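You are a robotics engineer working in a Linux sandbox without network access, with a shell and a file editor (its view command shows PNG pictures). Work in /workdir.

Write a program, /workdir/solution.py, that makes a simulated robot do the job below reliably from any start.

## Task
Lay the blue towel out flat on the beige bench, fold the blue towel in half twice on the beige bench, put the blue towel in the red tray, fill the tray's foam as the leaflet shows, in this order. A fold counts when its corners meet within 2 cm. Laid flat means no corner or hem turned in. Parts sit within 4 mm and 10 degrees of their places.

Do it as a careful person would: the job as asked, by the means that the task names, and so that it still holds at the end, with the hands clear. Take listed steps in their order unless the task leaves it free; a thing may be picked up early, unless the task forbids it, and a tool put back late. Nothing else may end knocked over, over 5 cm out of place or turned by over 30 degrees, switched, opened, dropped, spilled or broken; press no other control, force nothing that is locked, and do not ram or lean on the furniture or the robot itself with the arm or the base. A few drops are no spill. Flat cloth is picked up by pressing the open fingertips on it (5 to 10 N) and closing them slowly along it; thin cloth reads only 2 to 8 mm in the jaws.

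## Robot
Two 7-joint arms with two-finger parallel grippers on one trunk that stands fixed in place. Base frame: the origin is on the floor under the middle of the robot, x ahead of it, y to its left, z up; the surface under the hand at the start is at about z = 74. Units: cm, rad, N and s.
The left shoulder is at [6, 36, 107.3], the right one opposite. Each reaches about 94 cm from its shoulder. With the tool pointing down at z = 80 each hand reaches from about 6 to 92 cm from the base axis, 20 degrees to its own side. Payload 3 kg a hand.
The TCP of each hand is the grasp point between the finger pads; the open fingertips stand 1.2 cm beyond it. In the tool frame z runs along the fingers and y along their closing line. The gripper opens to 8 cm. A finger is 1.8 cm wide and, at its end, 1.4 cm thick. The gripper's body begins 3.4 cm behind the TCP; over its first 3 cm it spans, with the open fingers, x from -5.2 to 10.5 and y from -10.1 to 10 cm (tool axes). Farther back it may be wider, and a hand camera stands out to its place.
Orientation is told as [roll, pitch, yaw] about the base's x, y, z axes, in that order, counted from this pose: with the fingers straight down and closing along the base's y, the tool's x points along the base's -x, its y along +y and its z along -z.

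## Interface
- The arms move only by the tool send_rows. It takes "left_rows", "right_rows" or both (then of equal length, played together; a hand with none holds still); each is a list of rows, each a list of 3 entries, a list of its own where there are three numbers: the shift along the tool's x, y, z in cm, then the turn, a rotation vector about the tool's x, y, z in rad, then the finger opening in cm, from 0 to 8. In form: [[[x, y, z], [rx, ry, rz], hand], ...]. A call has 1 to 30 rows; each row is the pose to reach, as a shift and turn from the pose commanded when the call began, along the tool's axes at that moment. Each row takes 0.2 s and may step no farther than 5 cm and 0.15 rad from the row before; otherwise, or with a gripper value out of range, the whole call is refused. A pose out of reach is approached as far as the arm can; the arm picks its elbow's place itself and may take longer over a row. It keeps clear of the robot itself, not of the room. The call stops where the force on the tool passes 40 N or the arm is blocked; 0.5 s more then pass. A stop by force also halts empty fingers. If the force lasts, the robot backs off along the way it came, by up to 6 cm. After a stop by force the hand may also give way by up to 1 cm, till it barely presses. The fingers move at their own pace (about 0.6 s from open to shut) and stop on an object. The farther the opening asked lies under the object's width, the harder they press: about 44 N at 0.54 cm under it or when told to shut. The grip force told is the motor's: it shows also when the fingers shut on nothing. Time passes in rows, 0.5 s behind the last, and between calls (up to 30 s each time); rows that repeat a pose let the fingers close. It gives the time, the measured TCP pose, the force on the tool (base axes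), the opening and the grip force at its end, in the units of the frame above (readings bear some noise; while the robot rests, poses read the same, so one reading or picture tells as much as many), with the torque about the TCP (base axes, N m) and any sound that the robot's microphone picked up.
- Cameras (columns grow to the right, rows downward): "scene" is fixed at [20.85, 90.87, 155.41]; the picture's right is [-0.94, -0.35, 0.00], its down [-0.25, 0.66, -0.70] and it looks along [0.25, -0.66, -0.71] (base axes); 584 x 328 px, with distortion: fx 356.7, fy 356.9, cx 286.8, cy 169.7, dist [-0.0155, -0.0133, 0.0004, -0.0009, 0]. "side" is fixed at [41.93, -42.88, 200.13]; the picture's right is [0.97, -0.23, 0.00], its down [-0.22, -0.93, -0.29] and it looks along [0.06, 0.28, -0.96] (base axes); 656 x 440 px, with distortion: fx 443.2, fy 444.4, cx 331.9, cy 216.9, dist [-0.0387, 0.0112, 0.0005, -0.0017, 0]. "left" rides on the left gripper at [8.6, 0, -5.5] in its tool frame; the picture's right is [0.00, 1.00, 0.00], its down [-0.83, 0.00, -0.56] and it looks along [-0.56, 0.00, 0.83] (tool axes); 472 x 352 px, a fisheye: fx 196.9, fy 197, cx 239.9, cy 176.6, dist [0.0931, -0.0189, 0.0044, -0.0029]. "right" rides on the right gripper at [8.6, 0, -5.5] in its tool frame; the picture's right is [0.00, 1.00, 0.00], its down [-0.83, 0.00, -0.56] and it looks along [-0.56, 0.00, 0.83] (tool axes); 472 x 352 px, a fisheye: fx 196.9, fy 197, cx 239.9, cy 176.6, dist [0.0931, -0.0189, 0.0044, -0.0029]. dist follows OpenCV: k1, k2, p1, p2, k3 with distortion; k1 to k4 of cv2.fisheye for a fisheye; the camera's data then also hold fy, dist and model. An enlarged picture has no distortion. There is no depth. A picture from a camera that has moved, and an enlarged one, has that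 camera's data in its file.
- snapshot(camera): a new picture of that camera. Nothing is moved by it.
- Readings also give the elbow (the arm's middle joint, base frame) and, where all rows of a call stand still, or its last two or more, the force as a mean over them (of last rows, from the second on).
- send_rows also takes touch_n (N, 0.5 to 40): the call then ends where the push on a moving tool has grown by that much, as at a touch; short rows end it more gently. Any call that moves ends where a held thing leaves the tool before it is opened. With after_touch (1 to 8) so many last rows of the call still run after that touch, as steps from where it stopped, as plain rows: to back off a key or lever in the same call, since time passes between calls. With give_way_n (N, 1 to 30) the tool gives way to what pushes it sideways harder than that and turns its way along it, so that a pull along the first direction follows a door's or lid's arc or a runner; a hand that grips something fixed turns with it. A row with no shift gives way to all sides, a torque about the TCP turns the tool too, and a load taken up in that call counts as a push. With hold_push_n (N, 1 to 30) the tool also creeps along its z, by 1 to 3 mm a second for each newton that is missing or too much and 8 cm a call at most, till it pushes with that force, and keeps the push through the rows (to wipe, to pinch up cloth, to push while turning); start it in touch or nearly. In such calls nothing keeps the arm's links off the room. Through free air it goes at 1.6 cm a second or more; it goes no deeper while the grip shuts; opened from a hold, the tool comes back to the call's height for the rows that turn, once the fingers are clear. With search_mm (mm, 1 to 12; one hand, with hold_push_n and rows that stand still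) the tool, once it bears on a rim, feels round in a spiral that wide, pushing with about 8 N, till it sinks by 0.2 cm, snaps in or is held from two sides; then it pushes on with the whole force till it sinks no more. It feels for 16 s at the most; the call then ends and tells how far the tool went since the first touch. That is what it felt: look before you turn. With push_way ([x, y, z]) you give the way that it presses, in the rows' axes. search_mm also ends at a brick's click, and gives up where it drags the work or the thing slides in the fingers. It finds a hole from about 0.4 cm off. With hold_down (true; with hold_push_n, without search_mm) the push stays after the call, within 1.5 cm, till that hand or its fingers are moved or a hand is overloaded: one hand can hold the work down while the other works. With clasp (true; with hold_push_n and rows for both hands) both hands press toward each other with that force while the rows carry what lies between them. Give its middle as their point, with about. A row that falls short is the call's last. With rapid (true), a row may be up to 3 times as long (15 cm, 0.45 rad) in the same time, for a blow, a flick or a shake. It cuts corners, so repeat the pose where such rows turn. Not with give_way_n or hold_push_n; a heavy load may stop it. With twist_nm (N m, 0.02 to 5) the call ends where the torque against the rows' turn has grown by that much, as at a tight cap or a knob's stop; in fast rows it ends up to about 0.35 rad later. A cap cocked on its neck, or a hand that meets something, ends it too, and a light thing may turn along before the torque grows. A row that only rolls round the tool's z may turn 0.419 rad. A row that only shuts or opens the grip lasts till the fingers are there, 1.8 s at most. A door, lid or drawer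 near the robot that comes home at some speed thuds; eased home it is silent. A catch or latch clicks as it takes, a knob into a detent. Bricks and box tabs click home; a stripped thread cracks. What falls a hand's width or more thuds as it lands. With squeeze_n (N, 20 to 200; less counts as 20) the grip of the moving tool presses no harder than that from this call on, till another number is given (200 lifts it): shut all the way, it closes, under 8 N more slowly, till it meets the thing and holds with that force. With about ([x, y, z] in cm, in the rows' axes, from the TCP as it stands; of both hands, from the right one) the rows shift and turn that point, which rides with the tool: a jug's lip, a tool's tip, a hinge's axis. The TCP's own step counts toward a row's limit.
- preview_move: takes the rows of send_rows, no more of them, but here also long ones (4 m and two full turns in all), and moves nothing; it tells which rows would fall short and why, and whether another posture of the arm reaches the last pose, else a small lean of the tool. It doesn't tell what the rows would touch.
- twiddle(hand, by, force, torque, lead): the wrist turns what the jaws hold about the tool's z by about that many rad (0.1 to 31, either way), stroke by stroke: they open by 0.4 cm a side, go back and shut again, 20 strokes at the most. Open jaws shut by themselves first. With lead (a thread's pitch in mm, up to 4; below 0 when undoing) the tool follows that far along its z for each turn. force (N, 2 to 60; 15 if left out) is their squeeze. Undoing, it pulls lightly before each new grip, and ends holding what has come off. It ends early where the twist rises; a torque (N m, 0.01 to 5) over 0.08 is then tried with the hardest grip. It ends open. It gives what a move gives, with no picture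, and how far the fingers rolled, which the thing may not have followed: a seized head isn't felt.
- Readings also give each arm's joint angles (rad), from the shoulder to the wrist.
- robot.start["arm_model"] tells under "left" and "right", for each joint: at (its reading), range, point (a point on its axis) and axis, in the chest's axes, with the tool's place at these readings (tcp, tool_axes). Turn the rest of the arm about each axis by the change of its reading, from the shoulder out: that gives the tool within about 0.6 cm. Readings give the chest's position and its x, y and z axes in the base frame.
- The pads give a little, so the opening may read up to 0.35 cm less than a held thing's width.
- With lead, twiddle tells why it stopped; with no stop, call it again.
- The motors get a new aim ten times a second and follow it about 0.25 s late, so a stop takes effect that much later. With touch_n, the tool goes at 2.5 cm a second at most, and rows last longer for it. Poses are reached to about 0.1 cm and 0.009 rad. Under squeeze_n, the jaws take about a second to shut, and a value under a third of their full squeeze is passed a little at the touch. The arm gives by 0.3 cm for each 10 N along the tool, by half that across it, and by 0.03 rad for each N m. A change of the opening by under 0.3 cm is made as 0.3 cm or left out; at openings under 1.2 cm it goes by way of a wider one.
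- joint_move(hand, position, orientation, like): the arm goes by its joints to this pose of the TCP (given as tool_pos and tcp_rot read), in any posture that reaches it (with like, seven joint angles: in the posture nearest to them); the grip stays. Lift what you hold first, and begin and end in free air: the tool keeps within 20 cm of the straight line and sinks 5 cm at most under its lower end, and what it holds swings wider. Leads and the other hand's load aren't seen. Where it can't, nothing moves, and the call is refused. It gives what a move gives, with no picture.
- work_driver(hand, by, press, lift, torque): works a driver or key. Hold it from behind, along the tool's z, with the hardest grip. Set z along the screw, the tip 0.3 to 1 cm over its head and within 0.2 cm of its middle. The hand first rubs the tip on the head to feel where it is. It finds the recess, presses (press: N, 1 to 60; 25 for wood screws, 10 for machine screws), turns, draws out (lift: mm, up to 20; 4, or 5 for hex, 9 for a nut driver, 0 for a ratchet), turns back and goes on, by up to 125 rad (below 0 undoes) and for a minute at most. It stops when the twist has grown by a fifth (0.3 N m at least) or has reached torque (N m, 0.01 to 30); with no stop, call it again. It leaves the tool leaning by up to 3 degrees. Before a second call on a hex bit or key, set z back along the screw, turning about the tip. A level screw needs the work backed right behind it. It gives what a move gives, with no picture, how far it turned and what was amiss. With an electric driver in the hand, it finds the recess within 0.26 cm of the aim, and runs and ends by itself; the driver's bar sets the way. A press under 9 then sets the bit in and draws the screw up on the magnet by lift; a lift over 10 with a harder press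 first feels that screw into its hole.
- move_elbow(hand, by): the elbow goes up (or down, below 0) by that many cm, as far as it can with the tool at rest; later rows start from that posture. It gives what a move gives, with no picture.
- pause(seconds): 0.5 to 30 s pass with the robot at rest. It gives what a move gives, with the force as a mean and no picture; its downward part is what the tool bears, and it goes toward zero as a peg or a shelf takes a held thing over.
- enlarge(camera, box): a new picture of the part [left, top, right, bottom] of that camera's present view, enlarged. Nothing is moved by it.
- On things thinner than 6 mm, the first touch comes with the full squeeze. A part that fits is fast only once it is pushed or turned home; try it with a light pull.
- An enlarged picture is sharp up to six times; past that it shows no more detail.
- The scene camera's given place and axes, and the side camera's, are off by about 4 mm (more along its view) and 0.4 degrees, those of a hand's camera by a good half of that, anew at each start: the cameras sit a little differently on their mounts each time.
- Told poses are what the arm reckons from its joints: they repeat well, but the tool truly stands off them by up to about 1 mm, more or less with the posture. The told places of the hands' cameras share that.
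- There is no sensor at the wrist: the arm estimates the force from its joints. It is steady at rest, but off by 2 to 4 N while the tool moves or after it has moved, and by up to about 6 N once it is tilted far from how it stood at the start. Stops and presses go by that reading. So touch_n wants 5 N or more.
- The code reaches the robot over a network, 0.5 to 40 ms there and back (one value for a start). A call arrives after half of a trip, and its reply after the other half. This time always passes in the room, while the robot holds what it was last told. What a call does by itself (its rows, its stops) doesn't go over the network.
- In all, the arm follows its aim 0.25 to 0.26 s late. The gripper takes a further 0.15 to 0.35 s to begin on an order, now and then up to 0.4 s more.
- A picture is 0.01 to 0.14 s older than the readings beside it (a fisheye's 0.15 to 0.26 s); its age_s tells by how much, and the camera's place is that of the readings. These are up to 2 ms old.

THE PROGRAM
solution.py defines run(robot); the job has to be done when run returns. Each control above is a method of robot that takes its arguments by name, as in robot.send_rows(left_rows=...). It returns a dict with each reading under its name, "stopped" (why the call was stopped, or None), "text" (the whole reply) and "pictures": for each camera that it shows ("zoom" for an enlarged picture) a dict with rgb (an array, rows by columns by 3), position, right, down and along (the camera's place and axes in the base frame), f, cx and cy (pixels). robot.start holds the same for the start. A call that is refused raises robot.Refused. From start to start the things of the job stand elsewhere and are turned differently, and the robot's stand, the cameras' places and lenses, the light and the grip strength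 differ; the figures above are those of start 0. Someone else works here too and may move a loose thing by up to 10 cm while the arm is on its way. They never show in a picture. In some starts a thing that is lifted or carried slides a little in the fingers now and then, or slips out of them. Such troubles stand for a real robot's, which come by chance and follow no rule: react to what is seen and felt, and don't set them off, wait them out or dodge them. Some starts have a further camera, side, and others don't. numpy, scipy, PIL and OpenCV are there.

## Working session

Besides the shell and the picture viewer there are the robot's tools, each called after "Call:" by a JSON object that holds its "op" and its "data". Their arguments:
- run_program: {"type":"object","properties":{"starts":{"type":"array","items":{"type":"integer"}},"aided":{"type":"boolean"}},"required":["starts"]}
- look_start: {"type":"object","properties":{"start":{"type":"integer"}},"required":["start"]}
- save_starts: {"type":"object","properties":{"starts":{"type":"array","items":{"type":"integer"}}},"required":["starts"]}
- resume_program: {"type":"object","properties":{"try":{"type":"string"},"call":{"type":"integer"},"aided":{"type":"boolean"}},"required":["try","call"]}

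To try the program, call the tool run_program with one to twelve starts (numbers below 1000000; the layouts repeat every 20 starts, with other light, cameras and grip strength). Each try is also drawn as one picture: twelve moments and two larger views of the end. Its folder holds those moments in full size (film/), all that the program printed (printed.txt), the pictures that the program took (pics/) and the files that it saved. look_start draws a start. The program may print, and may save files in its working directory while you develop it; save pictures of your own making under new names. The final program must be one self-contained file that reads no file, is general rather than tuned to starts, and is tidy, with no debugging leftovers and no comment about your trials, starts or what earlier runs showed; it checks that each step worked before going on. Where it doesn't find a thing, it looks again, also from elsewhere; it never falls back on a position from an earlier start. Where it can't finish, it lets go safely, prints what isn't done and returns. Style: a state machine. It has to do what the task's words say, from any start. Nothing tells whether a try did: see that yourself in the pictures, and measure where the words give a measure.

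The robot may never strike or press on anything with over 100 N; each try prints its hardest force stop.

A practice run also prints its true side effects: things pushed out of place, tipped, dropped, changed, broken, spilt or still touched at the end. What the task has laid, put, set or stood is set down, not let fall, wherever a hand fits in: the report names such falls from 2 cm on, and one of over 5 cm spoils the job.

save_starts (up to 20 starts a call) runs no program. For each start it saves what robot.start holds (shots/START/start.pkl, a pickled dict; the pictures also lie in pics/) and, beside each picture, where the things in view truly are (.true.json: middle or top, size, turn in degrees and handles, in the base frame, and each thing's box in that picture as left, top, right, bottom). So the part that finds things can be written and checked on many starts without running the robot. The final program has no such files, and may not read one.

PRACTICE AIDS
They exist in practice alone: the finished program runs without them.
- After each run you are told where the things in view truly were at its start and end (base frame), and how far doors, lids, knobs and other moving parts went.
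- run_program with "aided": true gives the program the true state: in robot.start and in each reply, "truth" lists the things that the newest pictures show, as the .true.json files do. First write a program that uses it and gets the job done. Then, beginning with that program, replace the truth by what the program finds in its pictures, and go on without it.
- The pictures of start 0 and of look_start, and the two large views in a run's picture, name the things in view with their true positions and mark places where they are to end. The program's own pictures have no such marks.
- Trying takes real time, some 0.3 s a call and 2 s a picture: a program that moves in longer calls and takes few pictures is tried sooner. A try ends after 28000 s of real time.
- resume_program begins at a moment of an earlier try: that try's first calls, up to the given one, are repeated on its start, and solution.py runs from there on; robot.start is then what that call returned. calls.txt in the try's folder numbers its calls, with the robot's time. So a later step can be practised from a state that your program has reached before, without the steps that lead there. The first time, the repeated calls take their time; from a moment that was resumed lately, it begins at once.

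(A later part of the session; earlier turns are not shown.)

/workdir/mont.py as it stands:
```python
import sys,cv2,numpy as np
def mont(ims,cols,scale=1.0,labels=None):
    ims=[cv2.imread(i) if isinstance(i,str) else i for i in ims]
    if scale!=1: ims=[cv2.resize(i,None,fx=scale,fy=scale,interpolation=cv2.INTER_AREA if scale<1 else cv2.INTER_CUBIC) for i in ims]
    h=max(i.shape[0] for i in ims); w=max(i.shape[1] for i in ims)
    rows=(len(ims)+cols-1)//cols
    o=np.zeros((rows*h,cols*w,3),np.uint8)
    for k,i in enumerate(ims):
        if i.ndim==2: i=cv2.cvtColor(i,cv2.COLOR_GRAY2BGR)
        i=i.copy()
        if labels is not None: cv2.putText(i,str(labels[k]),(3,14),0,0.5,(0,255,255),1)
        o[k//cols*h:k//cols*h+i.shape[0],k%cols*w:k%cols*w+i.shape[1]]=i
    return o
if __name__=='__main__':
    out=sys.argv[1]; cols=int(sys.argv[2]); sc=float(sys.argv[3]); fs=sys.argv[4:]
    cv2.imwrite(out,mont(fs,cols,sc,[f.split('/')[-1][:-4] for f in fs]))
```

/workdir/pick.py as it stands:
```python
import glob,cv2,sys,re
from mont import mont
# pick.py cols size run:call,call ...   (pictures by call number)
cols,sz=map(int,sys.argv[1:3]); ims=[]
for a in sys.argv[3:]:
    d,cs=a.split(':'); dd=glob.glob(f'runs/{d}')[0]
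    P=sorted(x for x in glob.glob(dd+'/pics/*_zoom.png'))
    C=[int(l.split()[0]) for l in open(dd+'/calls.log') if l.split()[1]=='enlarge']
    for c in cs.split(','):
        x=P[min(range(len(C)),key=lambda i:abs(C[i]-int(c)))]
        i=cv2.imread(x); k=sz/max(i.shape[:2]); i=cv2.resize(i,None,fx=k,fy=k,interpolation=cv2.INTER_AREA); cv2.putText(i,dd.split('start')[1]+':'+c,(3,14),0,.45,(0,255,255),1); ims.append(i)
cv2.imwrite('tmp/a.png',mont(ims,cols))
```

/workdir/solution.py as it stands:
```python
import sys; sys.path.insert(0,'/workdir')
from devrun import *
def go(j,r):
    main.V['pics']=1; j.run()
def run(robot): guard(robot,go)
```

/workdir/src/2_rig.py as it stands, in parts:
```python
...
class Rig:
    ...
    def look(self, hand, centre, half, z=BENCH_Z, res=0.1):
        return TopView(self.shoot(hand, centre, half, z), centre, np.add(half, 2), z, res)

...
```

```bash
cd /workdir; cat > st.sh <<'E'
#!/bin/bash
# condensed state trace
for d in $(ls -d runs/$1* | sort -t t -k3 -n); do echo "== ${d#runs/}"; grep -E '>>|Setback|Giving|Not done|job is|^\[look[12]|Trace|Error|^END' $d/log.txt | sed -E 's/^>> ([a-z_]*) @([0-9]*) t[0-9]*/\1/; s/^\[look([12])\].*(meet|MEET) ([0-9.]*)/<\3>/; s/^\[look[12]\].*/<->/; s/Setback in .[a-z_]*.:(.*)/{\1}/; s/make_room/mr/; s/^assess$//; s/^END.*//' | uniq | tr '\n' ' ' | tr -s ' ' | cut -c1-${2:-700}; echo; done
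E
chmod +x st.sh; ./st.sh 069 800
```

```text
== 069_start200
survey clear mr spread spread draw_out spread draw_out fold_once <0.8> fold_twice <0.5> { the second fold is not neat} mr shake_out { a hand missed the towel} mr spread spread shake_out spread spread shake_out spread spread draw_out spread draw_out fold_once <1.3> fold_twice { a hand missed the towel} mr fold_twice <1.8> stow <1.8> <0.8> dock fill tidy The job is done. 

== 069_start201
survey clear mr spread draw_out fold_once <0.8> fold_twice <1.3> stow <1.3> <2.1> dock fill tidy The job is done. 

== 069_start202
survey clear mr spread draw_out fold_once <1.0> fold_twice <1.5> stow <1.5> <5.9> dock fill tidy The job is done. 

== 069_start203
survey clear mr spread spread draw_out spread spread { a hand missed the towel} mr draw_out { a move was cut short} mr spread draw_out spread draw_out spread draw_out fold_once <0.9> fold_twice <1.5> stow <1.5> <4.0> dock fill take l gre 0.8 [60. 51.2 77.4 0.2 -0. 0. ] -0.8 { the grease tin is not in the fingers} dock fill take l thr 0.5 [59.6 35.4 77.8 -0.1 0. 0. ] -1.0 in [0.08 0.03 3. ] 2.17 search [-0.09 -0.34 1.26] [-1.43 -0.66 6.57] 2.15 { the threadlock bottle does not go into its pocket} dock fill take l air 1.1 [72.5 51.7 77.5 0.3 0.1 -0.3] -3.4 in [ 0.02 -0.02 3.31] 1.92 search [-0.34 -0.14 1.53] [-2.93 -0.19 5.38] 1.92 { the air coupling does not go into its pocket} dock { not found standing: air coupling} dock { not found standing: air coupling} dock { not found standing: air c

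== 069_start204
survey clear mr spread draw_out fold_once <0.9> fold_twice <1.3> stow <1.3> <7.9> dock fill tidy The job is done. 

== 069_start205
survey clear mr spread draw_out fold_once <0.7> fold_twice <1.1> stow <1.1> <1.4> dock fill tidy The job is done. 

== 069_start206
survey clear mr spread draw_out fold_once <2.5> { the first fold is not neat} mr spread { a hand missed the towel} mr spread shake_out spread { a hand missed the towel} mr spread { a hand missed the towel} mr shake_out spread spread { a move was cut short} mr shake_out spread { a hand missed the towel} mr spread shake_out spread spread draw_out fold_once <2.6> fold_twice <4.5> { the second fold is not neat} mr shake_out spread { a move was cut short} mr shake_out { a hand missed the towel} mr Giving up on 'spread'. tidy Not done: lay the towel flat; fold it twice; put it in the tray; fill the foam 

== 069_start207
survey clear mr spread draw_out fold_once <0.6> fold_twice <1.4> stow <1.4> <3.2> dock fill take l bit 1.5 [57.1 34.4 77.4 -1.6 0. -0. ] -0.0 { the bit case is not in the fingers} dock fill take l thr 0.5 [54.1 24.3 77.8 -0.2 0. 0. ] -1.0 in [0.02 0.01 2.45] 1.98 search [0.53 0.27 2.4 ] [0.23 0.31 8.85] 1.98 { the threadlock bottle does not go into its pocket} dock { not found standing: threadlock bottle} dock { not found standing: threadlock bottle} dock { not found standing: threadlock bottle} dock { not found standing: threadlock bottle} dock { not found standing: threadlock bottle} dock { not found standing: threadlock bottle} dock { not found standing: threadlock bottle} dock { not found standing: threadlock bottle} Giving up on 'dock'. tidy Not done: fill the foam 

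== 069_start208
survey clear mr spread draw_out spread { a hand missed the towel} mr spread { a move was cut short} mr shake_out { a hand missed the towel} mr spread draw_out spread { a move was cut short} mr spread { a move was cut short} mr shake_out spread draw_out fold_once <3.5> fold_twice { a move was cut short} mr stow <3.6> <3.2> dock fill { a move was cut short} dock fill { the bit case is not where it was} dock fill { the bit case is not where it was} dock fill { the bit case is not where it was} dock fill { the bit case is not where it was} dock fill { the bit case is not where it was} dock fill { the bit case is not where it was} dock fill { the bit case is not where it was} dock fill { the bit case is not where it was} dock fill { the bit case is not where it was} Giving up on 'dock'. tidy No

== 069_start209
survey clear mr spread draw_out fold_once <1.2> fold_twice <1.2> stow <1.2> <4.4> dock fill { a move was cut short} dock { not found standing: earplug case} dock { not found standing: earplug case} dock { not found standing: earplug case} dock { not found standing: earplug case} dock { not found standing: earplug case} dock { not found standing: earplug case} dock { not found standing: earplug case} dock { not found standing: earplug case} dock { not found standing: earplug case} Giving up on 'dock'. tidy Not done: fill the foam 

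== 069_start210
survey clear mr spread draw_out fold_once <0.8> fold_twice <1.3> stow <1.3> <7.4> dock fill take l thr 0.5 [56.3 35.1 77.8 -0.1 0. 0. ] -1.0 in [ 0.04 -0.08 3.22] 2.22 search [ 0.63 -0.13 2.97] [ 0.19 -1.34 7.42] 2.16 { the threadlock bottle does not go into its pocket} dock fill { a move was cut short} dock { not found standing: threadlock bottle} dock { not found standing: threadlock bottle} dock { not found standing: threadlock bottle} dock { not found standing: threadlock bottle} dock { not found standing: threadlock bottle} dock { not found standing: threadlock bottle} dock { not found standing: threadlock bottle} dock { not found standing: threadlock bottle} Giving up on 'dock'. tidy Not done: fill the foam 

== 069_start211
survey clear mr spread draw_out fold_once <1.2> fold_twice <3.2> stow <3.2> <4.2> dock fill { the air coupling is not where it was} dock fill tidy The job is done. 
```

```bash
cd /workdir; for s in 200 201 202 204 205 207 209; do echo "== $s"; awk '/^>> stow/{p=1} /^>> dock/{p=0} p' runs/069_start$s/log.txt | grep -v '!!' | sed -E 's/t[0-9]+\/[0-9]+ //; s/ 0\.[0-9]+ top/ top/; s/ +/ /g; s/area [0-9]* fill//' | cut -c1-150; done
```

```text
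== 200
>> stow @440 t858
[look2] #454 (29.5 2.2 0.2) (27.8 2.1 1.1) (28.2 2.1 0.1) (28.2 3.6 1.0) top 2.2 MEET 1.8
 neat True [16.94 16.77]  1.002 gap 0.9 groove 1.9 0.0 c [23.84 0.23] -0.32
 press [(0.25, 10), (0.33, 18)][pinned] #458 (29.5 2.2 0.2) (27.8 2.1 1.0) (28.2 2.1 0.1) (28.2 3.6 1.0) top 1.9 MEET 1.8
[narrow] #462 (29.1 2.1 0.2) (27.8 2.0 0.9) (28.1 2.1 0.1) (27.5 3.1 0.9) top 2.1 MEET 1.9
[shut] #465 (29.5 2.0 0.3) (27.9 2.0 1.1) (28.5 1.9 0.1) (27.8 3.1 1.0) top 2.4 MEET 1.9
 lifted [0.57, 0.48]
[lifted] #468 (29.5 2.0 0.4) (28.0 2.0 1.1) (28.5 1.9 0.1) (28.0 3.0 1.0) top 4.8 MEET 1.8
 span 14.1 [0 2 7]
[hung] #475 (29.1 -19.9 2.3) (29.3 -20.3 2.6) (27.8 -20.6 2.4) (30.5 -20.1 4.7) top 19.4 MEET 2.7
[down] #478 (27.3 -20.9 1.1) (27.2 -21.0 1.0) (27.2 -20.8 0.5) (26.8 -20.5 1.2) top 3.6 MEET 0.6
[open] #480 (27.2 -20.9 1.1) (27.1 -21.1 1.0) (27.1 -20.8 0.5) (26.6 -20.6 1.2) top 2.5 MEET 0.7
[look2] #483 (27.1 -21.0 1.1) (26.9 -21.2 1.0) (26.9 -20.9 0.5) (26.4 -20.7 1.3) top 2.3 MEET 0.8
 neat True [16.97 16.78]  1.000 gap 0.2 groove 0.0 0.0 c [ 18.84 -24.88] 0.00
 inside -1.5 groove 0.0
== 201
>> stow @137 t247
[look2] #151 (28.0 -2.0 1.2) (28.5 -2.8 0.1) (28.7 -3.1 0.2) (28.0 -2.5 1.0) top 1.9 MEET 1.3
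 neat True [16.72 16.7 ]  1.004 gap 0.3 groove 2.4 0.2 c [23.63 -4.42] -0.35
 press [(0.3, 7), (0.28, 9)][pinned] #155 (28.0 -2.0 1.1) (28.5 -2.8 0.1) (28.7 -3.1 0.2) (28.0 -2.5 1.0) top 1.8 MEET 1.3
[narrow] #159 (27.9 -2.5 1.0) (28.9 -3.0 0.1) (29.0 -3.3 0.2) (27.9 -2.9 0.9) top 2.2 MEET 1.4
[shut] #162 (28.2 -2.7 1.0) (29.4 -3.1 0.1) (29.5 -3.4 0.2) (28.2 -3.1 0.9) top 2.5 MEET 1.5
 lifted [0.48, 0.64]
[lifted] #165 (29.0 -2.9 1.0) (30.0 -3.4 0.1) (30.2 -3.7 0.2) (29.0 -3.3 0.8) top 5.0 MEET 1.5
 span 14.0 [-1 0 5]
[hung] #172 (30.0 -24.3 4.3) (27.1 -24.8 1.0) (27.8 -25.1 0.7) (30.2 -24.9 4.1) top 19.6 MEET 3.2
[down] #175 (26.5 -24.8 2.7) (27.8 -25.0 0.5) (28.4 -25.2 0.7) (26.5 -25.6 2.4) top 3.3 MEET 1.9
[open] #177 (26.4 -24.8 2.6) (27.7 -25.1 0.5) (28.4 -25.3 0.7) (26.4 -25.6 2.2) top 2.9 MEET 2.1
[look2] #180 (26.2 -24.8 2.6) (27.6 -25.1 0.5) (28.2 -25.3 0.7) (26.2 -25.6 2.2) top 2.9 MEET 2.1
 neat False [17.44 16.84]  0.998 gap 0.6 groove 5.5 4.0 c [ 20.21 -29.32] -0.02
 inside -1.8 groove 1.5
== 202
>> stow @140 t256
[look2] #154 (28.5 -3.2 0.4) (28.8 -2.7 0.5) (28.5 -1.7 0.7) (28.2 -2.6 0.2) top 2.2 MEET 1.5
 neat True [17. 17.25]  1.002 gap 0.4 groove 0.1 0.0 c [23.24 -4.46] -0.35
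 press [(0.28, 7), (0.22, 10)][pinned] #158 (28.5 -3.2 0.4) (28.8 -2.7 0.5) (28.4 -1.8 0.7) (28.2 -2.6 0.2) top 2.2 MEET 1.4
[narrow] #163 (28.5 -3.2 0.3) (28.5 -2.8 0.5) (27.2 -2.3 0.6) (28.2 -2.6 0.1) top 1.9 MEET 1.6
[shut] #166 (28.5 -3.3 0.4) (28.5 -2.9 0.5) (26.9 -2.6 0.6) (28.2 -2.7 0.2) top 2.5 MEET 1.8
 lifted [0.44, 0.23]
[lifted] #169 (28.5 -3.5 0.4) (28.5 -3.1 0.5) (27.0 -2.7 0.6) (28.2 -2.9 0.2) top 4.8 MEET 1.8
 span 15.0 [-1 1 2 12]
[hung] #177 (22.6 -13.6 0.5) (25.5 -13.9 0.5) (29.4 -24.6 4.2) (28.0 -22.8 0.8) top 19.3 meet 3.0
[down] #180 (22.1 -13.6 0.5) (27.5 -13.5 0.5) (26.0 -25.0 2.6) (25.8 -23.4 0.5) top 6.3 meet 5.5
[open] #182 (21.8 -13.6 0.5) (27.5 -13.2 0.5) (25.5 -25.1 2.5) (25.4 -23.5 0.5) top 6.2 meet 5.8
[look2] #185 (21.7 -13.6 0.5) (27.5 -13.2 0.5) (25.5 -25.1 2.5) (25.4 -23.5 0.5) top 6.1 meet 5.9
 neat True [16.04 17.73]  0.980 gap 1.1 groove 0.2 0.0 c [ 18.99 -28.75] -0.03
 inside 0.1 groove 0.0
== 204
>> stow @131 t243
[look2] #145 (25.0 8.6 1.1) (26.1 8.0 0.1) (25.2 7.6 0.3) (25.6 7.9 1.2) top 2.3 MEET 1.3
 neat True [16.53 16.99]  1.000 gap 0.5 groove 1.2 0.5 c [22.96 6.81] -0.54
 press [(0.31, 7), (0.25, 11)][pinned] #149 (25.0 8.5 1.1) (26.1 8.0 0.1) (25.2 7.6 0.3) (25.6 7.9 1.2) top 2.1 MEET 1.2
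[narrow] #153 (24.8 8.3 1.1) (26.5 7.9 0.1) (25.8 7.5 0.3) (26.2 7.8 1.1) top 1.9 MEET 1.7
[shut] #156 (24.8 8.1 1.0) (27.0 7.7 0.1) (26.3 7.2 0.3) (26.6 7.6 1.3) top 2.3 MEET 2.1
 lifted [0.44, 0.24]
[lifted] #159 (25.0 8.0 1.0) (27.0 7.6 0.1) (26.5 7.1 0.3) (26.8 7.5 1.3) top 4.8 MEET 2.1
 span 14.6 [-1 1 2 10]
[hung] #167 (31.8 -13.0 4.6) (28.1 -13.1 0.6) (27.2 -8.1 0.5) (30.8 -6.3 0.5) top 19.4 MEET 7.3
[down] #170 (27.0 -12.8 1.0) (27.8 -12.9 0.5) (27.6 -7.9 0.5) (30.5 -5.6 2.5) top 4.3 MEET 8.0
[open] #172 (27.0 -12.8 1.0) (27.8 -12.9 0.5) (27.6 -7.9 0.5) (30.5 -5.7 2.6) top 4.4 MEET 7.9
[look2] #175 (27.0 -12.6 1.0) (27.6 -12.7 0.5) (27.5 -7.6 0.5) (30.3 -5.5 2.5) top 4.4 MEET 7.9
 neat False [17.25 17.03]  0.967 gap 2.3 groove 1.0 0.3 c [ 20.67 -16.63] 0.08
 inside 0.1 groove 0.0
== 205
>> stow @142 t261
[look2] #156 (27.8 5.0 1.1) (28.8 4.8 0.1) (28.8 4.5 0.2) (27.8 4.7 0.9) top 1.7 MEET 1.1
 neat True [16.96 17.14]  1.002 gap 0.5 groove 0.0 0.0 c [23.44 3.09] -0.35
 press [(0.27, 8), (0.26, 9)][pinned] #160 (27.8 5.0 1.1) (28.8 4.8 0.1) (28.8 4.5 0.2) (27.8 4.7 0.9) top 1.6 MEET 1.2
[narrow] #164 (27.3 4.9 1.1) (28.9 4.8 0.1) (29.0 4.5 0.2) (27.3 4.7 0.9) top 2.1 MEET 1.7
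[shut] #167 (27.8 4.9 1.1) (29.2 4.7 0.1) (29.3 4.4 0.2) (27.6 4.7 1.0) top 2.3 MEET 1.7
 lifted [0.68, 0.78]
[lifted] #170 (28.3 4.8 1.1) (29.8 4.6 0.1) (29.9 4.3 0.2) (28.2 4.6 0.9) top 4.8 MEET 1.7
 span 14.9 [2 0 6 9]
[hung] #178 (30.5 -25.0 4.5) (26.5 -24.6 0.6) (27.1 -24.6 0.5) (30.3 -25.0 4.7) top 19.4 MEET 4.0
[down] #181 (25.2 -25.0 3.7) (25.4 -23.9 0.5) (26.5 -24.6 0.5) (25.1 -24.9 3.4) top 3.9 MEET 1.4
[open] #183 (24.8 -25.1 3.6) (25.0 -24.0 0.5) (26.1 -24.8 0.5) (24.8 -24.9 3.3) top 3.9 MEET 1.4
[look2] #186 (24.5 -25.1 3.6) (24.9 -24.0 0.5) (25.9 -24.8 0.6) (24.5 -24.9 3.3) top 3.8 MEET 1.4
 neat True [16.29 17.32]  0.997 gap 0.4 groove 1.4 0.0 c [ 18.3 -28.8] 0.01
 inside -1.2 groove 0.0
== 207
>> stow @148 t283
[look2] #162 (28.1 3.0 0.8) (28.2 1.9 0.1) (27.8 1.6 0.2) (28.3 2.0 1.4) top 2.0 MEET 1.4
 neat True [16.69 17.05]  1.001 gap 0.5 groove 1.9 0.3 c [23.45 -0.01] -0.36
 press [(0.27, 10), (0.33, 10)][pinned] #166 (28.1 3.0 0.8) (28.2 1.9 0.1) (27.8 1.6 0.2) (28.3 2.0 1.4) top 2.0 MEET 1.4
[narrow] #171 (28.0 2.8 0.9) (28.6 1.9 0.1) (28.3 1.6 0.2) (29.0 2.3 1.3) top 2.1 MEET 1.2
[shut] #174 (28.3 2.9 0.9) (29.0 1.9 0.1) (28.8 1.6 0.2) (29.5 2.4 1.3) top 3.0 MEET 1.4
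 lifted [0.36, 0.42]
[lifted] #176 (29.8 2.7 0.9) (30.2 1.7 0.1) (30.2 1.4 0.2) (31.0 2.3 1.4) top 5.2 MEET 1.4
 span 14.1 [-2 1 7]
[hung] #183 (29.8 -18.6 4.1) (27.2 -20.6 1.4) (28.5 -21.0 1.6) (30.1 -17.2 2.2) top 19.6 MEET 4.5
[down] #186 (27.0 -19.9 1.2) (27.3 -20.6 0.5) (26.4 -21.9 0.5) (28.0 -19.0 1.4) top 3.4 MEET 3.3
[open] #188 (26.8 -19.9 1.2) (27.3 -20.6 0.5) (26.4 -21.9 0.5) (28.0 -19.0 1.4) top 3.2 MEET 3.3
[look2] #191 (26.8 -19.9 1.2) (27.2 -20.6 0.5) (26.3 -21.9 0.5) (27.9 -19.1 1.4) top 3.1 MEET 3.2
 neat True [16.53 17.57]  0.989 gap 1.1 groove 0.8 0.0 c [ 20.07 -24.57] -0.03
 inside -0.8 groove 0.0
== 209
>> stow @113 t205
[look2] #127 (26.9 3.0 1.2) (27.6 2.5 0.1) (27.8 2.1 0.2) (27.2 2.3 1.1) top 1.7 MEET 1.2
 neat True [16.96 16.95]  1.003 gap 0.4 groove 2.2 0.7 c [22.94 0.61] -0.38
 press [(0.17, 9), (0.26, 7)][pinned] #131 (26.9 3.0 1.2) (27.6 2.5 0.1) (27.8 2.1 0.2) (27.2 2.2 1.0) top 1.7 MEET 1.2
[narrow] #136 (26.5 2.5 1.3) (27.8 2.4 0.1) (27.9 2.1 0.2) (27.4 2.2 1.0) top 2.0 MEET 1.5
[shut] #139 (26.5 2.4 1.2) (28.8 2.4 0.1) (29.0 2.1 0.2) (28.5 2.3 1.2) top 2.5 MEET 2.4
 lifted [0.37, 0.22]
[lifted] #141 (26.8 2.1 1.1) (29.0 2.2 0.1) (29.2 1.9 0.2) (28.8 2.1 1.1) top 4.9 MEET 2.4
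 span 14.7 [ 1 0 5 13]
[hung] #149 (31.0 -19.9 4.6) (27.6 -18.9 0.7) (25.5 -13.9 0.8) (30.5 -11.9 0.6) top 19.5 meet 5.3
[down] #152 (26.2 -20.0 0.9) (27.0 -18.7 0.5) (25.4 -13.8 0.5) (29.8 -12.9 2.8) top 4.3 MEET 7.9
[open] #154 (25.8 -20.2 0.8) (26.8 -18.7 0.5) (25.1 -13.8 0.5) (29.5 -12.9 2.8) top 4.2 meet 4.4
[look2] #157 (25.8 -20.0 0.8) (26.5 -18.7 0.5) (24.9 -13.8 0.5) (29.2 -12.8 2.8) top 4.2 meet 4.4
 neat False [17.16 17.78]  0.968 gap 2.6 groove 1.7 0.7 c [ 19.29 -23.63] 0.05
 inside -0.0 groove 0.2
```

```bash
cd /workdir; for d in runs/062* runs/063* runs/064* runs/065*; do echo "== $d"; cat $d/log.txt | sed -E 's/t[0-9]+\/[0-9]+ //; s/ 0\.[0-9]+ top/ top/; s/ +/ /g; s/area [0-9]* fill//' | cut -c1-170 | tail -16; done; for s in 183 195; do echo "== $s"; awk '/^>> turn_out/{p=1} /^>> make_room/{p=0} p' runs/066_start$s/log.txt | sed -E 's/t[0-9]+\/[0-9]+ //; s/ 0\.[0-9]+ top/ top/; s/ +/ /g; s/area [0-9]* fill//' | cut -c1-170; done
```

```text
== runs/062_start164
True every row is in reach
 press [(0.07, 2), (0.13, 4)][pressed] #5 (26.5 8.3 1.6) (26.0 7.7 0.1) (25.8 7.4 0.3) (27.1 7.6 0.6) top 1.8 MEET 1.3
{'left': array([2. , 0.1, 3.6]), 'right': array([2.4, 0.6, 2.6])}
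[drag] #7 (23.8 7.9 1.3) (24.0 7.5 0.1) (23.8 7.2 0.2) (24.3 7.3 0.7) top 1.8 MEET 0.8
{'left': array([ 1.9, -0.9, 3. ]), 'right': array([3.4, 0.4, 4. ])}
[drag] #9 (17.9 7.7 1.4) (18.1 7.2 0.1) (17.8 7.0 0.3) (18.2 7.0 0.7) top 1.8 MEET 0.8
{'left': array([ 2.3, -1. , 1.1]), 'right': array([2.7, 0. , 3.6])}
[drag] #11 (-2.0 10.4 1.0) (-0.5 9.8 0.1) (-1.2 9.8 0.1) (-1.6 9.5 0.6) top 2.3 MEET 1.6
[look2] #14 (-2.0 10.3 1.0) (-0.6 9.8 0.1) (-1.2 9.9 0.2) (-1.6 9.5 0.7) top 1.9 MEET 1.5
 neat True [17.45 16.91]  1.000 gap 0.4 groove 0.0 0.0 c [6.1 6.5] 0.06
[end] #14 (-2.0 10.3 1.0) (-0.6 9.8 0.1) (-1.2 9.9 0.2) (-1.6 9.5 0.7) top 1.9 MEET 1.5
END tray [ 0. -7.] 0.0 oil 75.33/-0.50/0 gre 83.39/-0.50/0 bit 80.92/-0.50/-90 thr 82.59/-0.50/0 air 80.78/-0.50/0 ear 58.91/-0.50/-17
== runs/063_start164
 press [(0.24, 3)] slid [1.2 0.1 0.8]
[look2] #9 (-0.8 10.5 0.5) (15.5 8.3 0.1) (11.4 7.3 0.1) (7.5 6.7 0.6) top 3.7 meet 4.2
 neat False [22.57 16.69]  0.975 gap 2.7 groove 7.8 6.8 c [10.79 5.55] 0.58
[look2] #25 (-0.8 10.5 0.5) (15.5 8.3 0.1) (11.4 7.3 0.1) (7.5 6.7 0.6) top 3.7 meet 4.2
 neat False [22.57 16.77]  0.975 gap 2.7 groove 7.8 6.8 c [10.72 5.66] 0.59
 !!29 stopped in row 1 (right hand): limit at 40 N
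ABORT a move was cut short
[end] #29 (-0.8 10.5 0.5) (15.5 8.3 0.1) (11.4 7.3 0.1) (7.5 6.7 0.6) top 3.7 meet 4.2
END tray [-6.9 4.9] -1.0 oil 63.36/-0.50/0 gre 72.71/-0.50/0 bit 70.35/-0.50/-89 thr 71.24/-0.50/0 air 69.50/-0.50/0 ear 49.04/-0.50/-16
== runs/064_start164
0 0.4 0.4 defl 0.16 0.14 [-0.7 2.9 4. ] [-2.4 -3.2 6.4] [0.55 1.01 3.3 3.93]
0 0.4 1.5 defl 0.14 0.14 [-2.39 -3.3 6.47] [0.5 4.3 3.6] [0.22 0.5 3.52 3.79]
0 0.2 0.4 defl 0.31 0.33 [-1.2 3.7 6.8] [-4. -5.8 8.8] [0.05 0.86 3.52 3.65]
0 0.2 1.5 defl 0.33 0.31 [-3.93 -5.7 8.52] [2.2 5.1 6.3] [0.36 1.13 3.43 3.6 ]
0.25 0.7 0.4 defl -0.06 -0.00 [0.5 0.5 0.9] [ 0.4 0.4 -0.6] [0. 0. 0.54 3.21]
0.25 0.7 1.5 defl -0.02 -0.06 [ 0.38 0.46 -0.56] [0.2 2.3 1.1] [-0. -0. 0.14 3.13]
0.25 0.55 0.4 defl 0.02 -0.01 [0.4 2.1 2.5] [-1.2 -1.8 3.1] [0.09 0.73 3.94 4.19]
0.25 0.55 1.5 defl -0.01 0.02 [-1.1 -2.1 3.27] [0.9 2.4 1.1] [0.09 0.27 2.71 4.06]
0.25 0.55 1.5 defl 0.02 0.02 [0.84 2.42 1.03] [-0.6 -2.3 3.2] [0.09 0.14 3.74 4.02]
0.25 0.55 0.4 defl 0.02 0.01 [-0.63 -2.19 3.18] [1.6 1.1 0.5] [0.09 0.82 2.38 3.06]
0.25 0.4 0.4 defl 0.12 0.12 [0.5 0.8 2.5] [-2.7 -2.2 2.9] [0. 1.94 2.34 3.84]
0.25 0.4 1.5 defl 0.12 0.14 [-2.68 -2.19 2.89] [1.4 2.7 5.1] [-0. 1.52 2.11 3.65]
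0.25 0.2 0.4 defl 0.31 0.29 [0.2 2.7 8.2] [-2. -2.9 8.2] [0. 1.36 3.59 3.74]
0.25 0.2 1.5 defl 0.29 0.30 [-1.96 -2.9 8.26] [2.2 3.9 5.2] [-0. 1.45 3.1 3.33]
[end] #86 (27.6 8.8 0.8) (28.0 10.2 0.1) (29.0 10.2 0.2) (29.8 9.9 0.6) top 2.4 MEET 2.5
END tray [ 0. -7.] 0.0 oil 75.33/-0.50/0 gre 83.39/-0.50/0 bit 80.92/-0.50/-90 thr 82.59/-0.50/0 air 80.78/-0.50/0 ear 58.91/-0.50/-17
== runs/065_start164
 press [(0.12, 2), (0.14, 3)][look2] #20 (-2.1 15.1 1.1) (-2.0 14.9 0.0) (-2.4 14.8 0.2) (-2.2 14.5 0.8) top 1.5 MEET 0.6
 neat True [17.02 16.92]  1.004 gap 0.3 groove 0.0 0.0 c [ 5.74 11.22] 0.04
@20 t264
 press [(0.22, 4), (0.16, 5)] lifted [0.42, 0.46]
[lifted] #31 (2.3 15.8 5.3) (2.6 15.1 3.6) (2.6 15.1 3.9) (2.0 15.2 5.4) top 5.4 MEET 0.8
 span 14.1 [-1 4]
[hung] #37 (29.2 -13.8 19.7) (29.0 -14.6 18.0) (29.0 -14.6 18.3) (29.0 -14.5 19.9) top 20.0 MEET 0.9
[down] #40 (13.5 -13.7 3.6) (13.2 -14.5 2.0) (13.3 -14.4 2.3) (13.3 -14.3 3.9) top 4.1 MEET 0.9
[look2] #44 (9.9 -13.6 1.7) (10.8 -14.4 0.5) (10.3 -14.2 0.5) (9.6 -14.4 1.4) top 2.7 MEET 1.2
 neat True [16.93 17.15]  0.999 gap 0.4 groove 0.0 0.0 c [ 18.11 -18.19] 0.02
[end] #44 (9.9 -13.6 1.7) (10.8 -14.4 0.5) (10.3 -14.2 0.5) (9.6 -14.4 1.4) top 2.7 MEET 1.2
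END tray [-7.4 5.1] 0.0 oil 63.42/-0.50/0 gre 72.88/-0.50/0 bit 70.41/-0.50/-90 thr 71.37/-0.50/0 air 69.49/-0.50/0 ear 49.19/-0.50/-17
== 183
>> turn_out @162 t309
[look2] #176 (29.0 3.9 1.5) (28.5 4.2 1.7) (28.9 3.6 0.1) (28.4 3.5 0.7) top 1.8 MEET 0.8
 neat True [17.07 16.92]  1.002 gap 0.6 groove 0.0 0.0 c [24.14 1.58] -0.35
 ledge 2.6757861660793925 [3.8 5.5 8.4 2.8]
 not 0 [55.3, 73.6] every row is in reach
 press [(0.16, 4), (0.25, 6)] slid -0.3 [array([ 3. , -0.6, 3.1]), array([ 2.9, -1.1, 4.4])]
[look2] #188 (-1.1 12.1 0.5) (-1.6 13.6 0.4) (15.0 4.4 0.1) (0.2 10.9 0.6) top 3.1 meet 1.8
 neat False [16.95 18.92]  1.002 gap 5.8 groove 5.5 4.7 c [10.2 3.69] 0.48
>> stow @188 t357
 !!192 stopped in row 1 (right hand): limit at 40 N
Setback in 'stow': a move was cut short
== 195
>> turn_out @111 t203
 ledge 1.0221862492098976 [ 1.3 15.3 4.1 1.3]
 press [(0.17, 4), (0.12, 5)] slid 0 [array([ 0. , -0.3, -0.9]), array([ 2.2, -0.1, 3.2])]
[look2] #123 (13.0 -3.6 0.1) (1.2 1.8 0.1) (-0.4 5.0 0.1) (20.5 -3.8 0.9) top 2.9 meet 7.5
 neat False [20.81 17.92]  1.045 gap 4.6 groove 7.1 6.4 c [14.62 -5.14] -0.74
>> stow @123 t230
 !!127 stopped in row 1 (left hand): limit at 40 N
Setback in 'stow': a move was cut short
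```

```bash
cd /workdir; ls; for r in $(ls runs | sed 's/_start.*//' | uniq); do d=$(ls -d runs/${r}_* | head -1); n=$(ls -d runs/${r}_* | wc -l); echo "$r n=$n $(wc -l < $d/solution.py) $(grep -h -oE '^def [a-z_0-9]*' $d/solution.py | sed 's/def //' | tr '\n' ' ' | cut -c1-90) | $(cat runs/${r}_*/log.txt runs/${r}_*/printed.txt 2>/dev/null | grep -oE 'MEET [0-9.]*' | sed 's/MEET //' | tail -6 | tr '\n' ' ')"; done | cut -c1-150
```

```text
__pycache__
build.py
core.py
data
dev.py
devrun.py
exp.py
heapshow.py
kin.py
last.py
lg.sh
lib.py
main.py
mont.py
pick.py
pics
runs
shots
show.py
showlook.py
solution.py
src
st.sh
start0
sub.py
t_col.py
t_corner.py
t_foam.py
t_part.py
tmp
002 n=1 17 run  | 
003 n=1 23 run  | 
004 n=10 14 run  | 
005 n=10 15 run  | 
006 n=6 39 run  | 
007 n=1 24 run  | 
008 n=6 67 run  | 
009 n=1 12 run  | 
010 n=6 81 run  | 
011 n=4 20 run  | 
012 n=6 77 run go  | 
013 n=2 23 run  | 
014 n=6 37 run go  | 
015 n=6 43 run go  | 
016 n=6 43 run go  | 
017 n=1 18 run  | 
018 n=6 35 run go  | 
019 n=1 40 run go  | 
020 n=1 40 run go  | 
021 n=1 40 run go  | 
022 n=1 40 run go  | 
023 n=1 40 run go  | 
024 n=1 40 run go  | 
025 n=1 24 run go  | 
026 n=1 24 run go  | 
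027 n=1 18 run go  | 
028 n=1 28 run go  | 
029 n=1 28 run go  | 
030 n=1 28 run go  | 
031 n=1 31 run go  | 
032 n=1 31 run go  | 
033 n=1 31 run go  | 
034 n=6 21 run go  | 
035 n=2 23 run go  | 
036 n=2 23 run go  | 
037 n=6 27 run go robot_snap  | 
038 n=6 22 run go  | 
039 n=6 7 run go  | 
040 n=6 7 run go  | 
041 n=6 9 run go  | 
042 n=1 10 run go  | 5.3 
043 n=1 10 run go  | 
044 n=1 10 run go  | 
045 n=1 32 run go  | 7.6 
046 n=1 32 run go  | 
047 n=1 16 run go  | 
048 n=1 16 run go  | 
049 n=4 10 run go  | 
050 n=1 8 run go  | 2.2 
051 n=8 12 run go  | 3.5 5.6 5.6 6.5 2.9 4.2 
052 n=1 8 run go  | 
053 n=1 8 run go  | 5.0 6.2 
054 n=1 8 run go  | 5.4 3.0 3.0 3.0 3.0 
055 n=1 8 run go  | 5.4 1.1 2.7 2.7 
056 n=1 8 run go  | 5.4 3.5 3.4 5.2 
057 n=4 10 run go  | 3.8 5.6 4.4 5.1 6.9 4.8 
058 n=4 12 run go  | 
059 n=4 12 run go  | 1.9 2.8 2.2 2.2 2.4 3.6 
060 n=6 7 run go  | 
061 n=6 7 run go  | 2.7 2.7 3.3 1.6 1.6 1.8 
062 n=1 18 run go  | 1.3 0.8 0.8 1.6 1.5 1.5 
063 n=1 11 run go  | 
064 n=1 19 run go  | 2.5 
065 n=1 18 run go  | 0.6 0.8 0.9 0.9 1.2 1.2 
066 n=6 9 run go  | 0.8 0.8 0.8 3.1 1.7 1.7 
067 n=1 10 run go  | 1.4 2.2 0.7 0.7 0.7 0.7 
068 n=1 10 run go  | 1.1 2.3 1.8 1.8 1.9 1.9 
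069 n=12 5 go run  | 4.6 3.5 4.2 4.2 4.2 4.2 
```

```bash
cd /workdir; cat runs/035*/solution.py | head -24 | cut -c1-200; echo ......; cat runs/045*/solution.py | cut -c1-200; echo .....; cat runs/045*/log.txt | cut -c1-140 | head -30; python pick.py 4 480 069_start204:$(grep -n "enlarge camera=right box=\[110" runs/069_start204/calls.log | cut -d: -f1 | head -12 | tr '\n' ',' | sed 's/,$//')
```

```text
import sys
sys.path.insert(0,'/workdir')
from exp import *
def run(robot):
    try: go(X(robot))
    except Setback as e: print('ABORT',e)
def go(s):
    b,r,edge,two,path=s.b,s.r,s.edge,s.two,s.path; s.yc-=1
    yaws={h:-SIGN[h]*np.pi/2 for h in HANDS}
    def q(t): print(t,*[np.round(b.joints[h],1) for h in HANDS],[b.force[h][2] for h in HANDS])
    def press():
        path(two((edge+3,s.yc),76,30))
        b.move(step=.25,hold=1,**{h:way(z=74.95) for h in HANDS}); q('press')
        b.fingers(**{h:[3,2,1,0] for h in HANDS}); q('shut')
        b.move(step=.6,hold=1,**{h:way(b.aim[h][:2]+vec(-2,0)) for h in HANDS}); q('drag')
        s.mv(**{h:way(z=82,grip=4) for h in HANDS})
    path(two((edge+20,s.yc),100,30,yaws)); q('start')
    for h in HANDS: e=r.move_elbow(hand=h,by=-14); b.read(e); print(e[h+'_elbow'],e['time'])
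    q('elbow')
    s.mv(**{h:way(grip=4) for h in HANDS}); path(two((edge+3,s.yc),82,30)); q('near'); press()
    for h in HANDS: e=r.move_elbow(hand=h,by=-10); b.read(e); print(e[h+'_elbow'],e['time'])
    q('elbow'); press()
    path(two((edge+20,s.yc),100,30)); q('back'); path(two((edge+3,s.yc),82,30)); q('near'); r.snapshot(camera='scene')
import sys
......
import sys
sys.path.insert(0,'/workdir')
from devrun import *
def run(robot): guard(robot,go)
def go(j,r):
    t=j.towel; rig=j.rig; n={158:100,153:69,144:105,151:82,159:95}[r.no]; restore(j,'041',n)
    V=variant([dict(g=3.4,tw=0),dict(g=3.4,tw=1.57),dict(g=4.4,tw=0)])
    v=rig.look('right',t.centre,21,74.2); rim=evened(v.patches(is_towel(*v.tint(j.bench.paper['right'])),30)[0])
    box=Rectangle(rim); u=box.u; crease,hem=(box.centre+u*d for d in chord(rim,box.centre,u)); turn=heading(box.v); g=V['g']
    far=way(hem+u*(.5-g/2),None,np.pi/2+heading(u),leaning(u,.05),g)
    rig.move(**t.approach({'right':far})); t.press({'right':far},-.05)
    rig.attempt(options={'squeeze_n':200},right=[way(far[:2]-u*(g-max(q,.4))/2,rig.pos['right'][2]-.08-.025*(g-q),grip=q) for q in (*np.linspace(g,1.4,4)[1:],0,0,0)])
    print(' scoop',rig.width['right'])
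    rig.move(right=[way(z=76.2),way(lean=leaning(u,.33),yaw=far[3]+V['tw'])]); rig.shoot('right',hem,5,75); r.tw('scooped')
    for nl in(.15,.25,.33):
        near=way(crease+u*.9,None,-np.pi/2+turn,leaning(-u,nl),4.6)
        P=t.approach({'left':near})
        ok=rig.feasible(left=P['left']+[way(z=75.5)]); print(nl,ok,end=';')
        if ok: break
    else: print('dist',norm(near[:2]-rig.aim['right'][:2])); return
    rig.move(**P); t.press({'left':near}); rig.fingers(left=[3.8,3,2.2,1.4,0,0,0]); t.lift(HANDS)
    A={h:rig.aim[h].copy() for h in HANDS}; mid=(A['left'][:2]+A['right'][:2])/2; start=vec(max(62,j.bench.edge+32),t.lane)
    def held(c,z,k,d=0):
        R=lambda p:posed([*p,0],vec(0,0,0,-turn*k))[:2]
        return {h:way(c+R((a[:2]-mid)*(1+d/13)),z,a[3]-turn*k,R(a[4:6])) for h,a in A.items()}
    t.sweep(held(mid,86,0,-.3),step=2.5); t.sweep(*(held(mid+(start-mid)*k,93,k,-.3) for k in np.linspace(0,1,5)))
    d=t.tauten(lambda d:held(start,93,1,d),(-.3,.3,.9,1.5,2.1)); r.snapshot(camera='scene'); r.snapshot(camera='left'); r.tw('up')
    t.sweep(*(held(start-AHEAD*x,z,1,d) for x,z in((0,91.5),(1,90),(8,87.3),(11,85.2),(19.5,78.5),(23,76.8))),step=2)
    rig.attempt(step=.3,**{h:way(z=76.1) for h in HANDS}); r.tw('down')
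    K=np.linspace(.2,1,5)
    rig.attempt(hold=1,left=[way(rig.aim['left'][:2]-AHEAD*2*k,76.2,grip=4*k) for k in K],right=[way(rig.aim['right'][:2]-(AHEAD if V['tw'] else LEFT)*1.7*k,76.2,grip=3.6*k) for k in K])
    t.centre=start-AHEAD*15.5; rim=t.view(13,105); flatinfo(j,r,'fold2',rim)
.....
variant 0 {'g': 3.4, 'tw': 0}
  press [(75.38, 7)] scoop 0.92
[scooped] #7 t134/25 (23.9 27.0 1.3) (24.5 -0.9 0.1) (23.3 -3.4 0.4) (22.9 27.7 1.3) 0.46 top 2.7 meet 2.8
0.15 False;0.25 True;  press [(75.53, 8)] lifted [0.32, 0.3]
  span 0.9 [0 0 6]
[up] #21 t156/147 (36.5 3.2 3.8) (30.0 0.1 7.7) (32.5 3.5 2.1) (35.6 5.3 3.2) 0.11 top 19.4 MEET 7.6
[down] #23 t161/180 (23.8 3.1 1.1) (14.3 -1.5 0.1) (22.4 3.0 0.1) (23.2 3.3 0.8) 0.27 top 2.7 meet 0.9
[fold2] #29 t169/206 (23.6 2.9 1.2) (14.8 -2.2 0.1) (22.4 2.8 0.1) (23.1 3.1 0.8) 0.3 top 3.1 meet 0.8
   F None [17.39 19.04] fill 0.988 gaps [1.2 0.9 3.4 0.6] c [13.8  -2.27] -0.10 @29 t169
```

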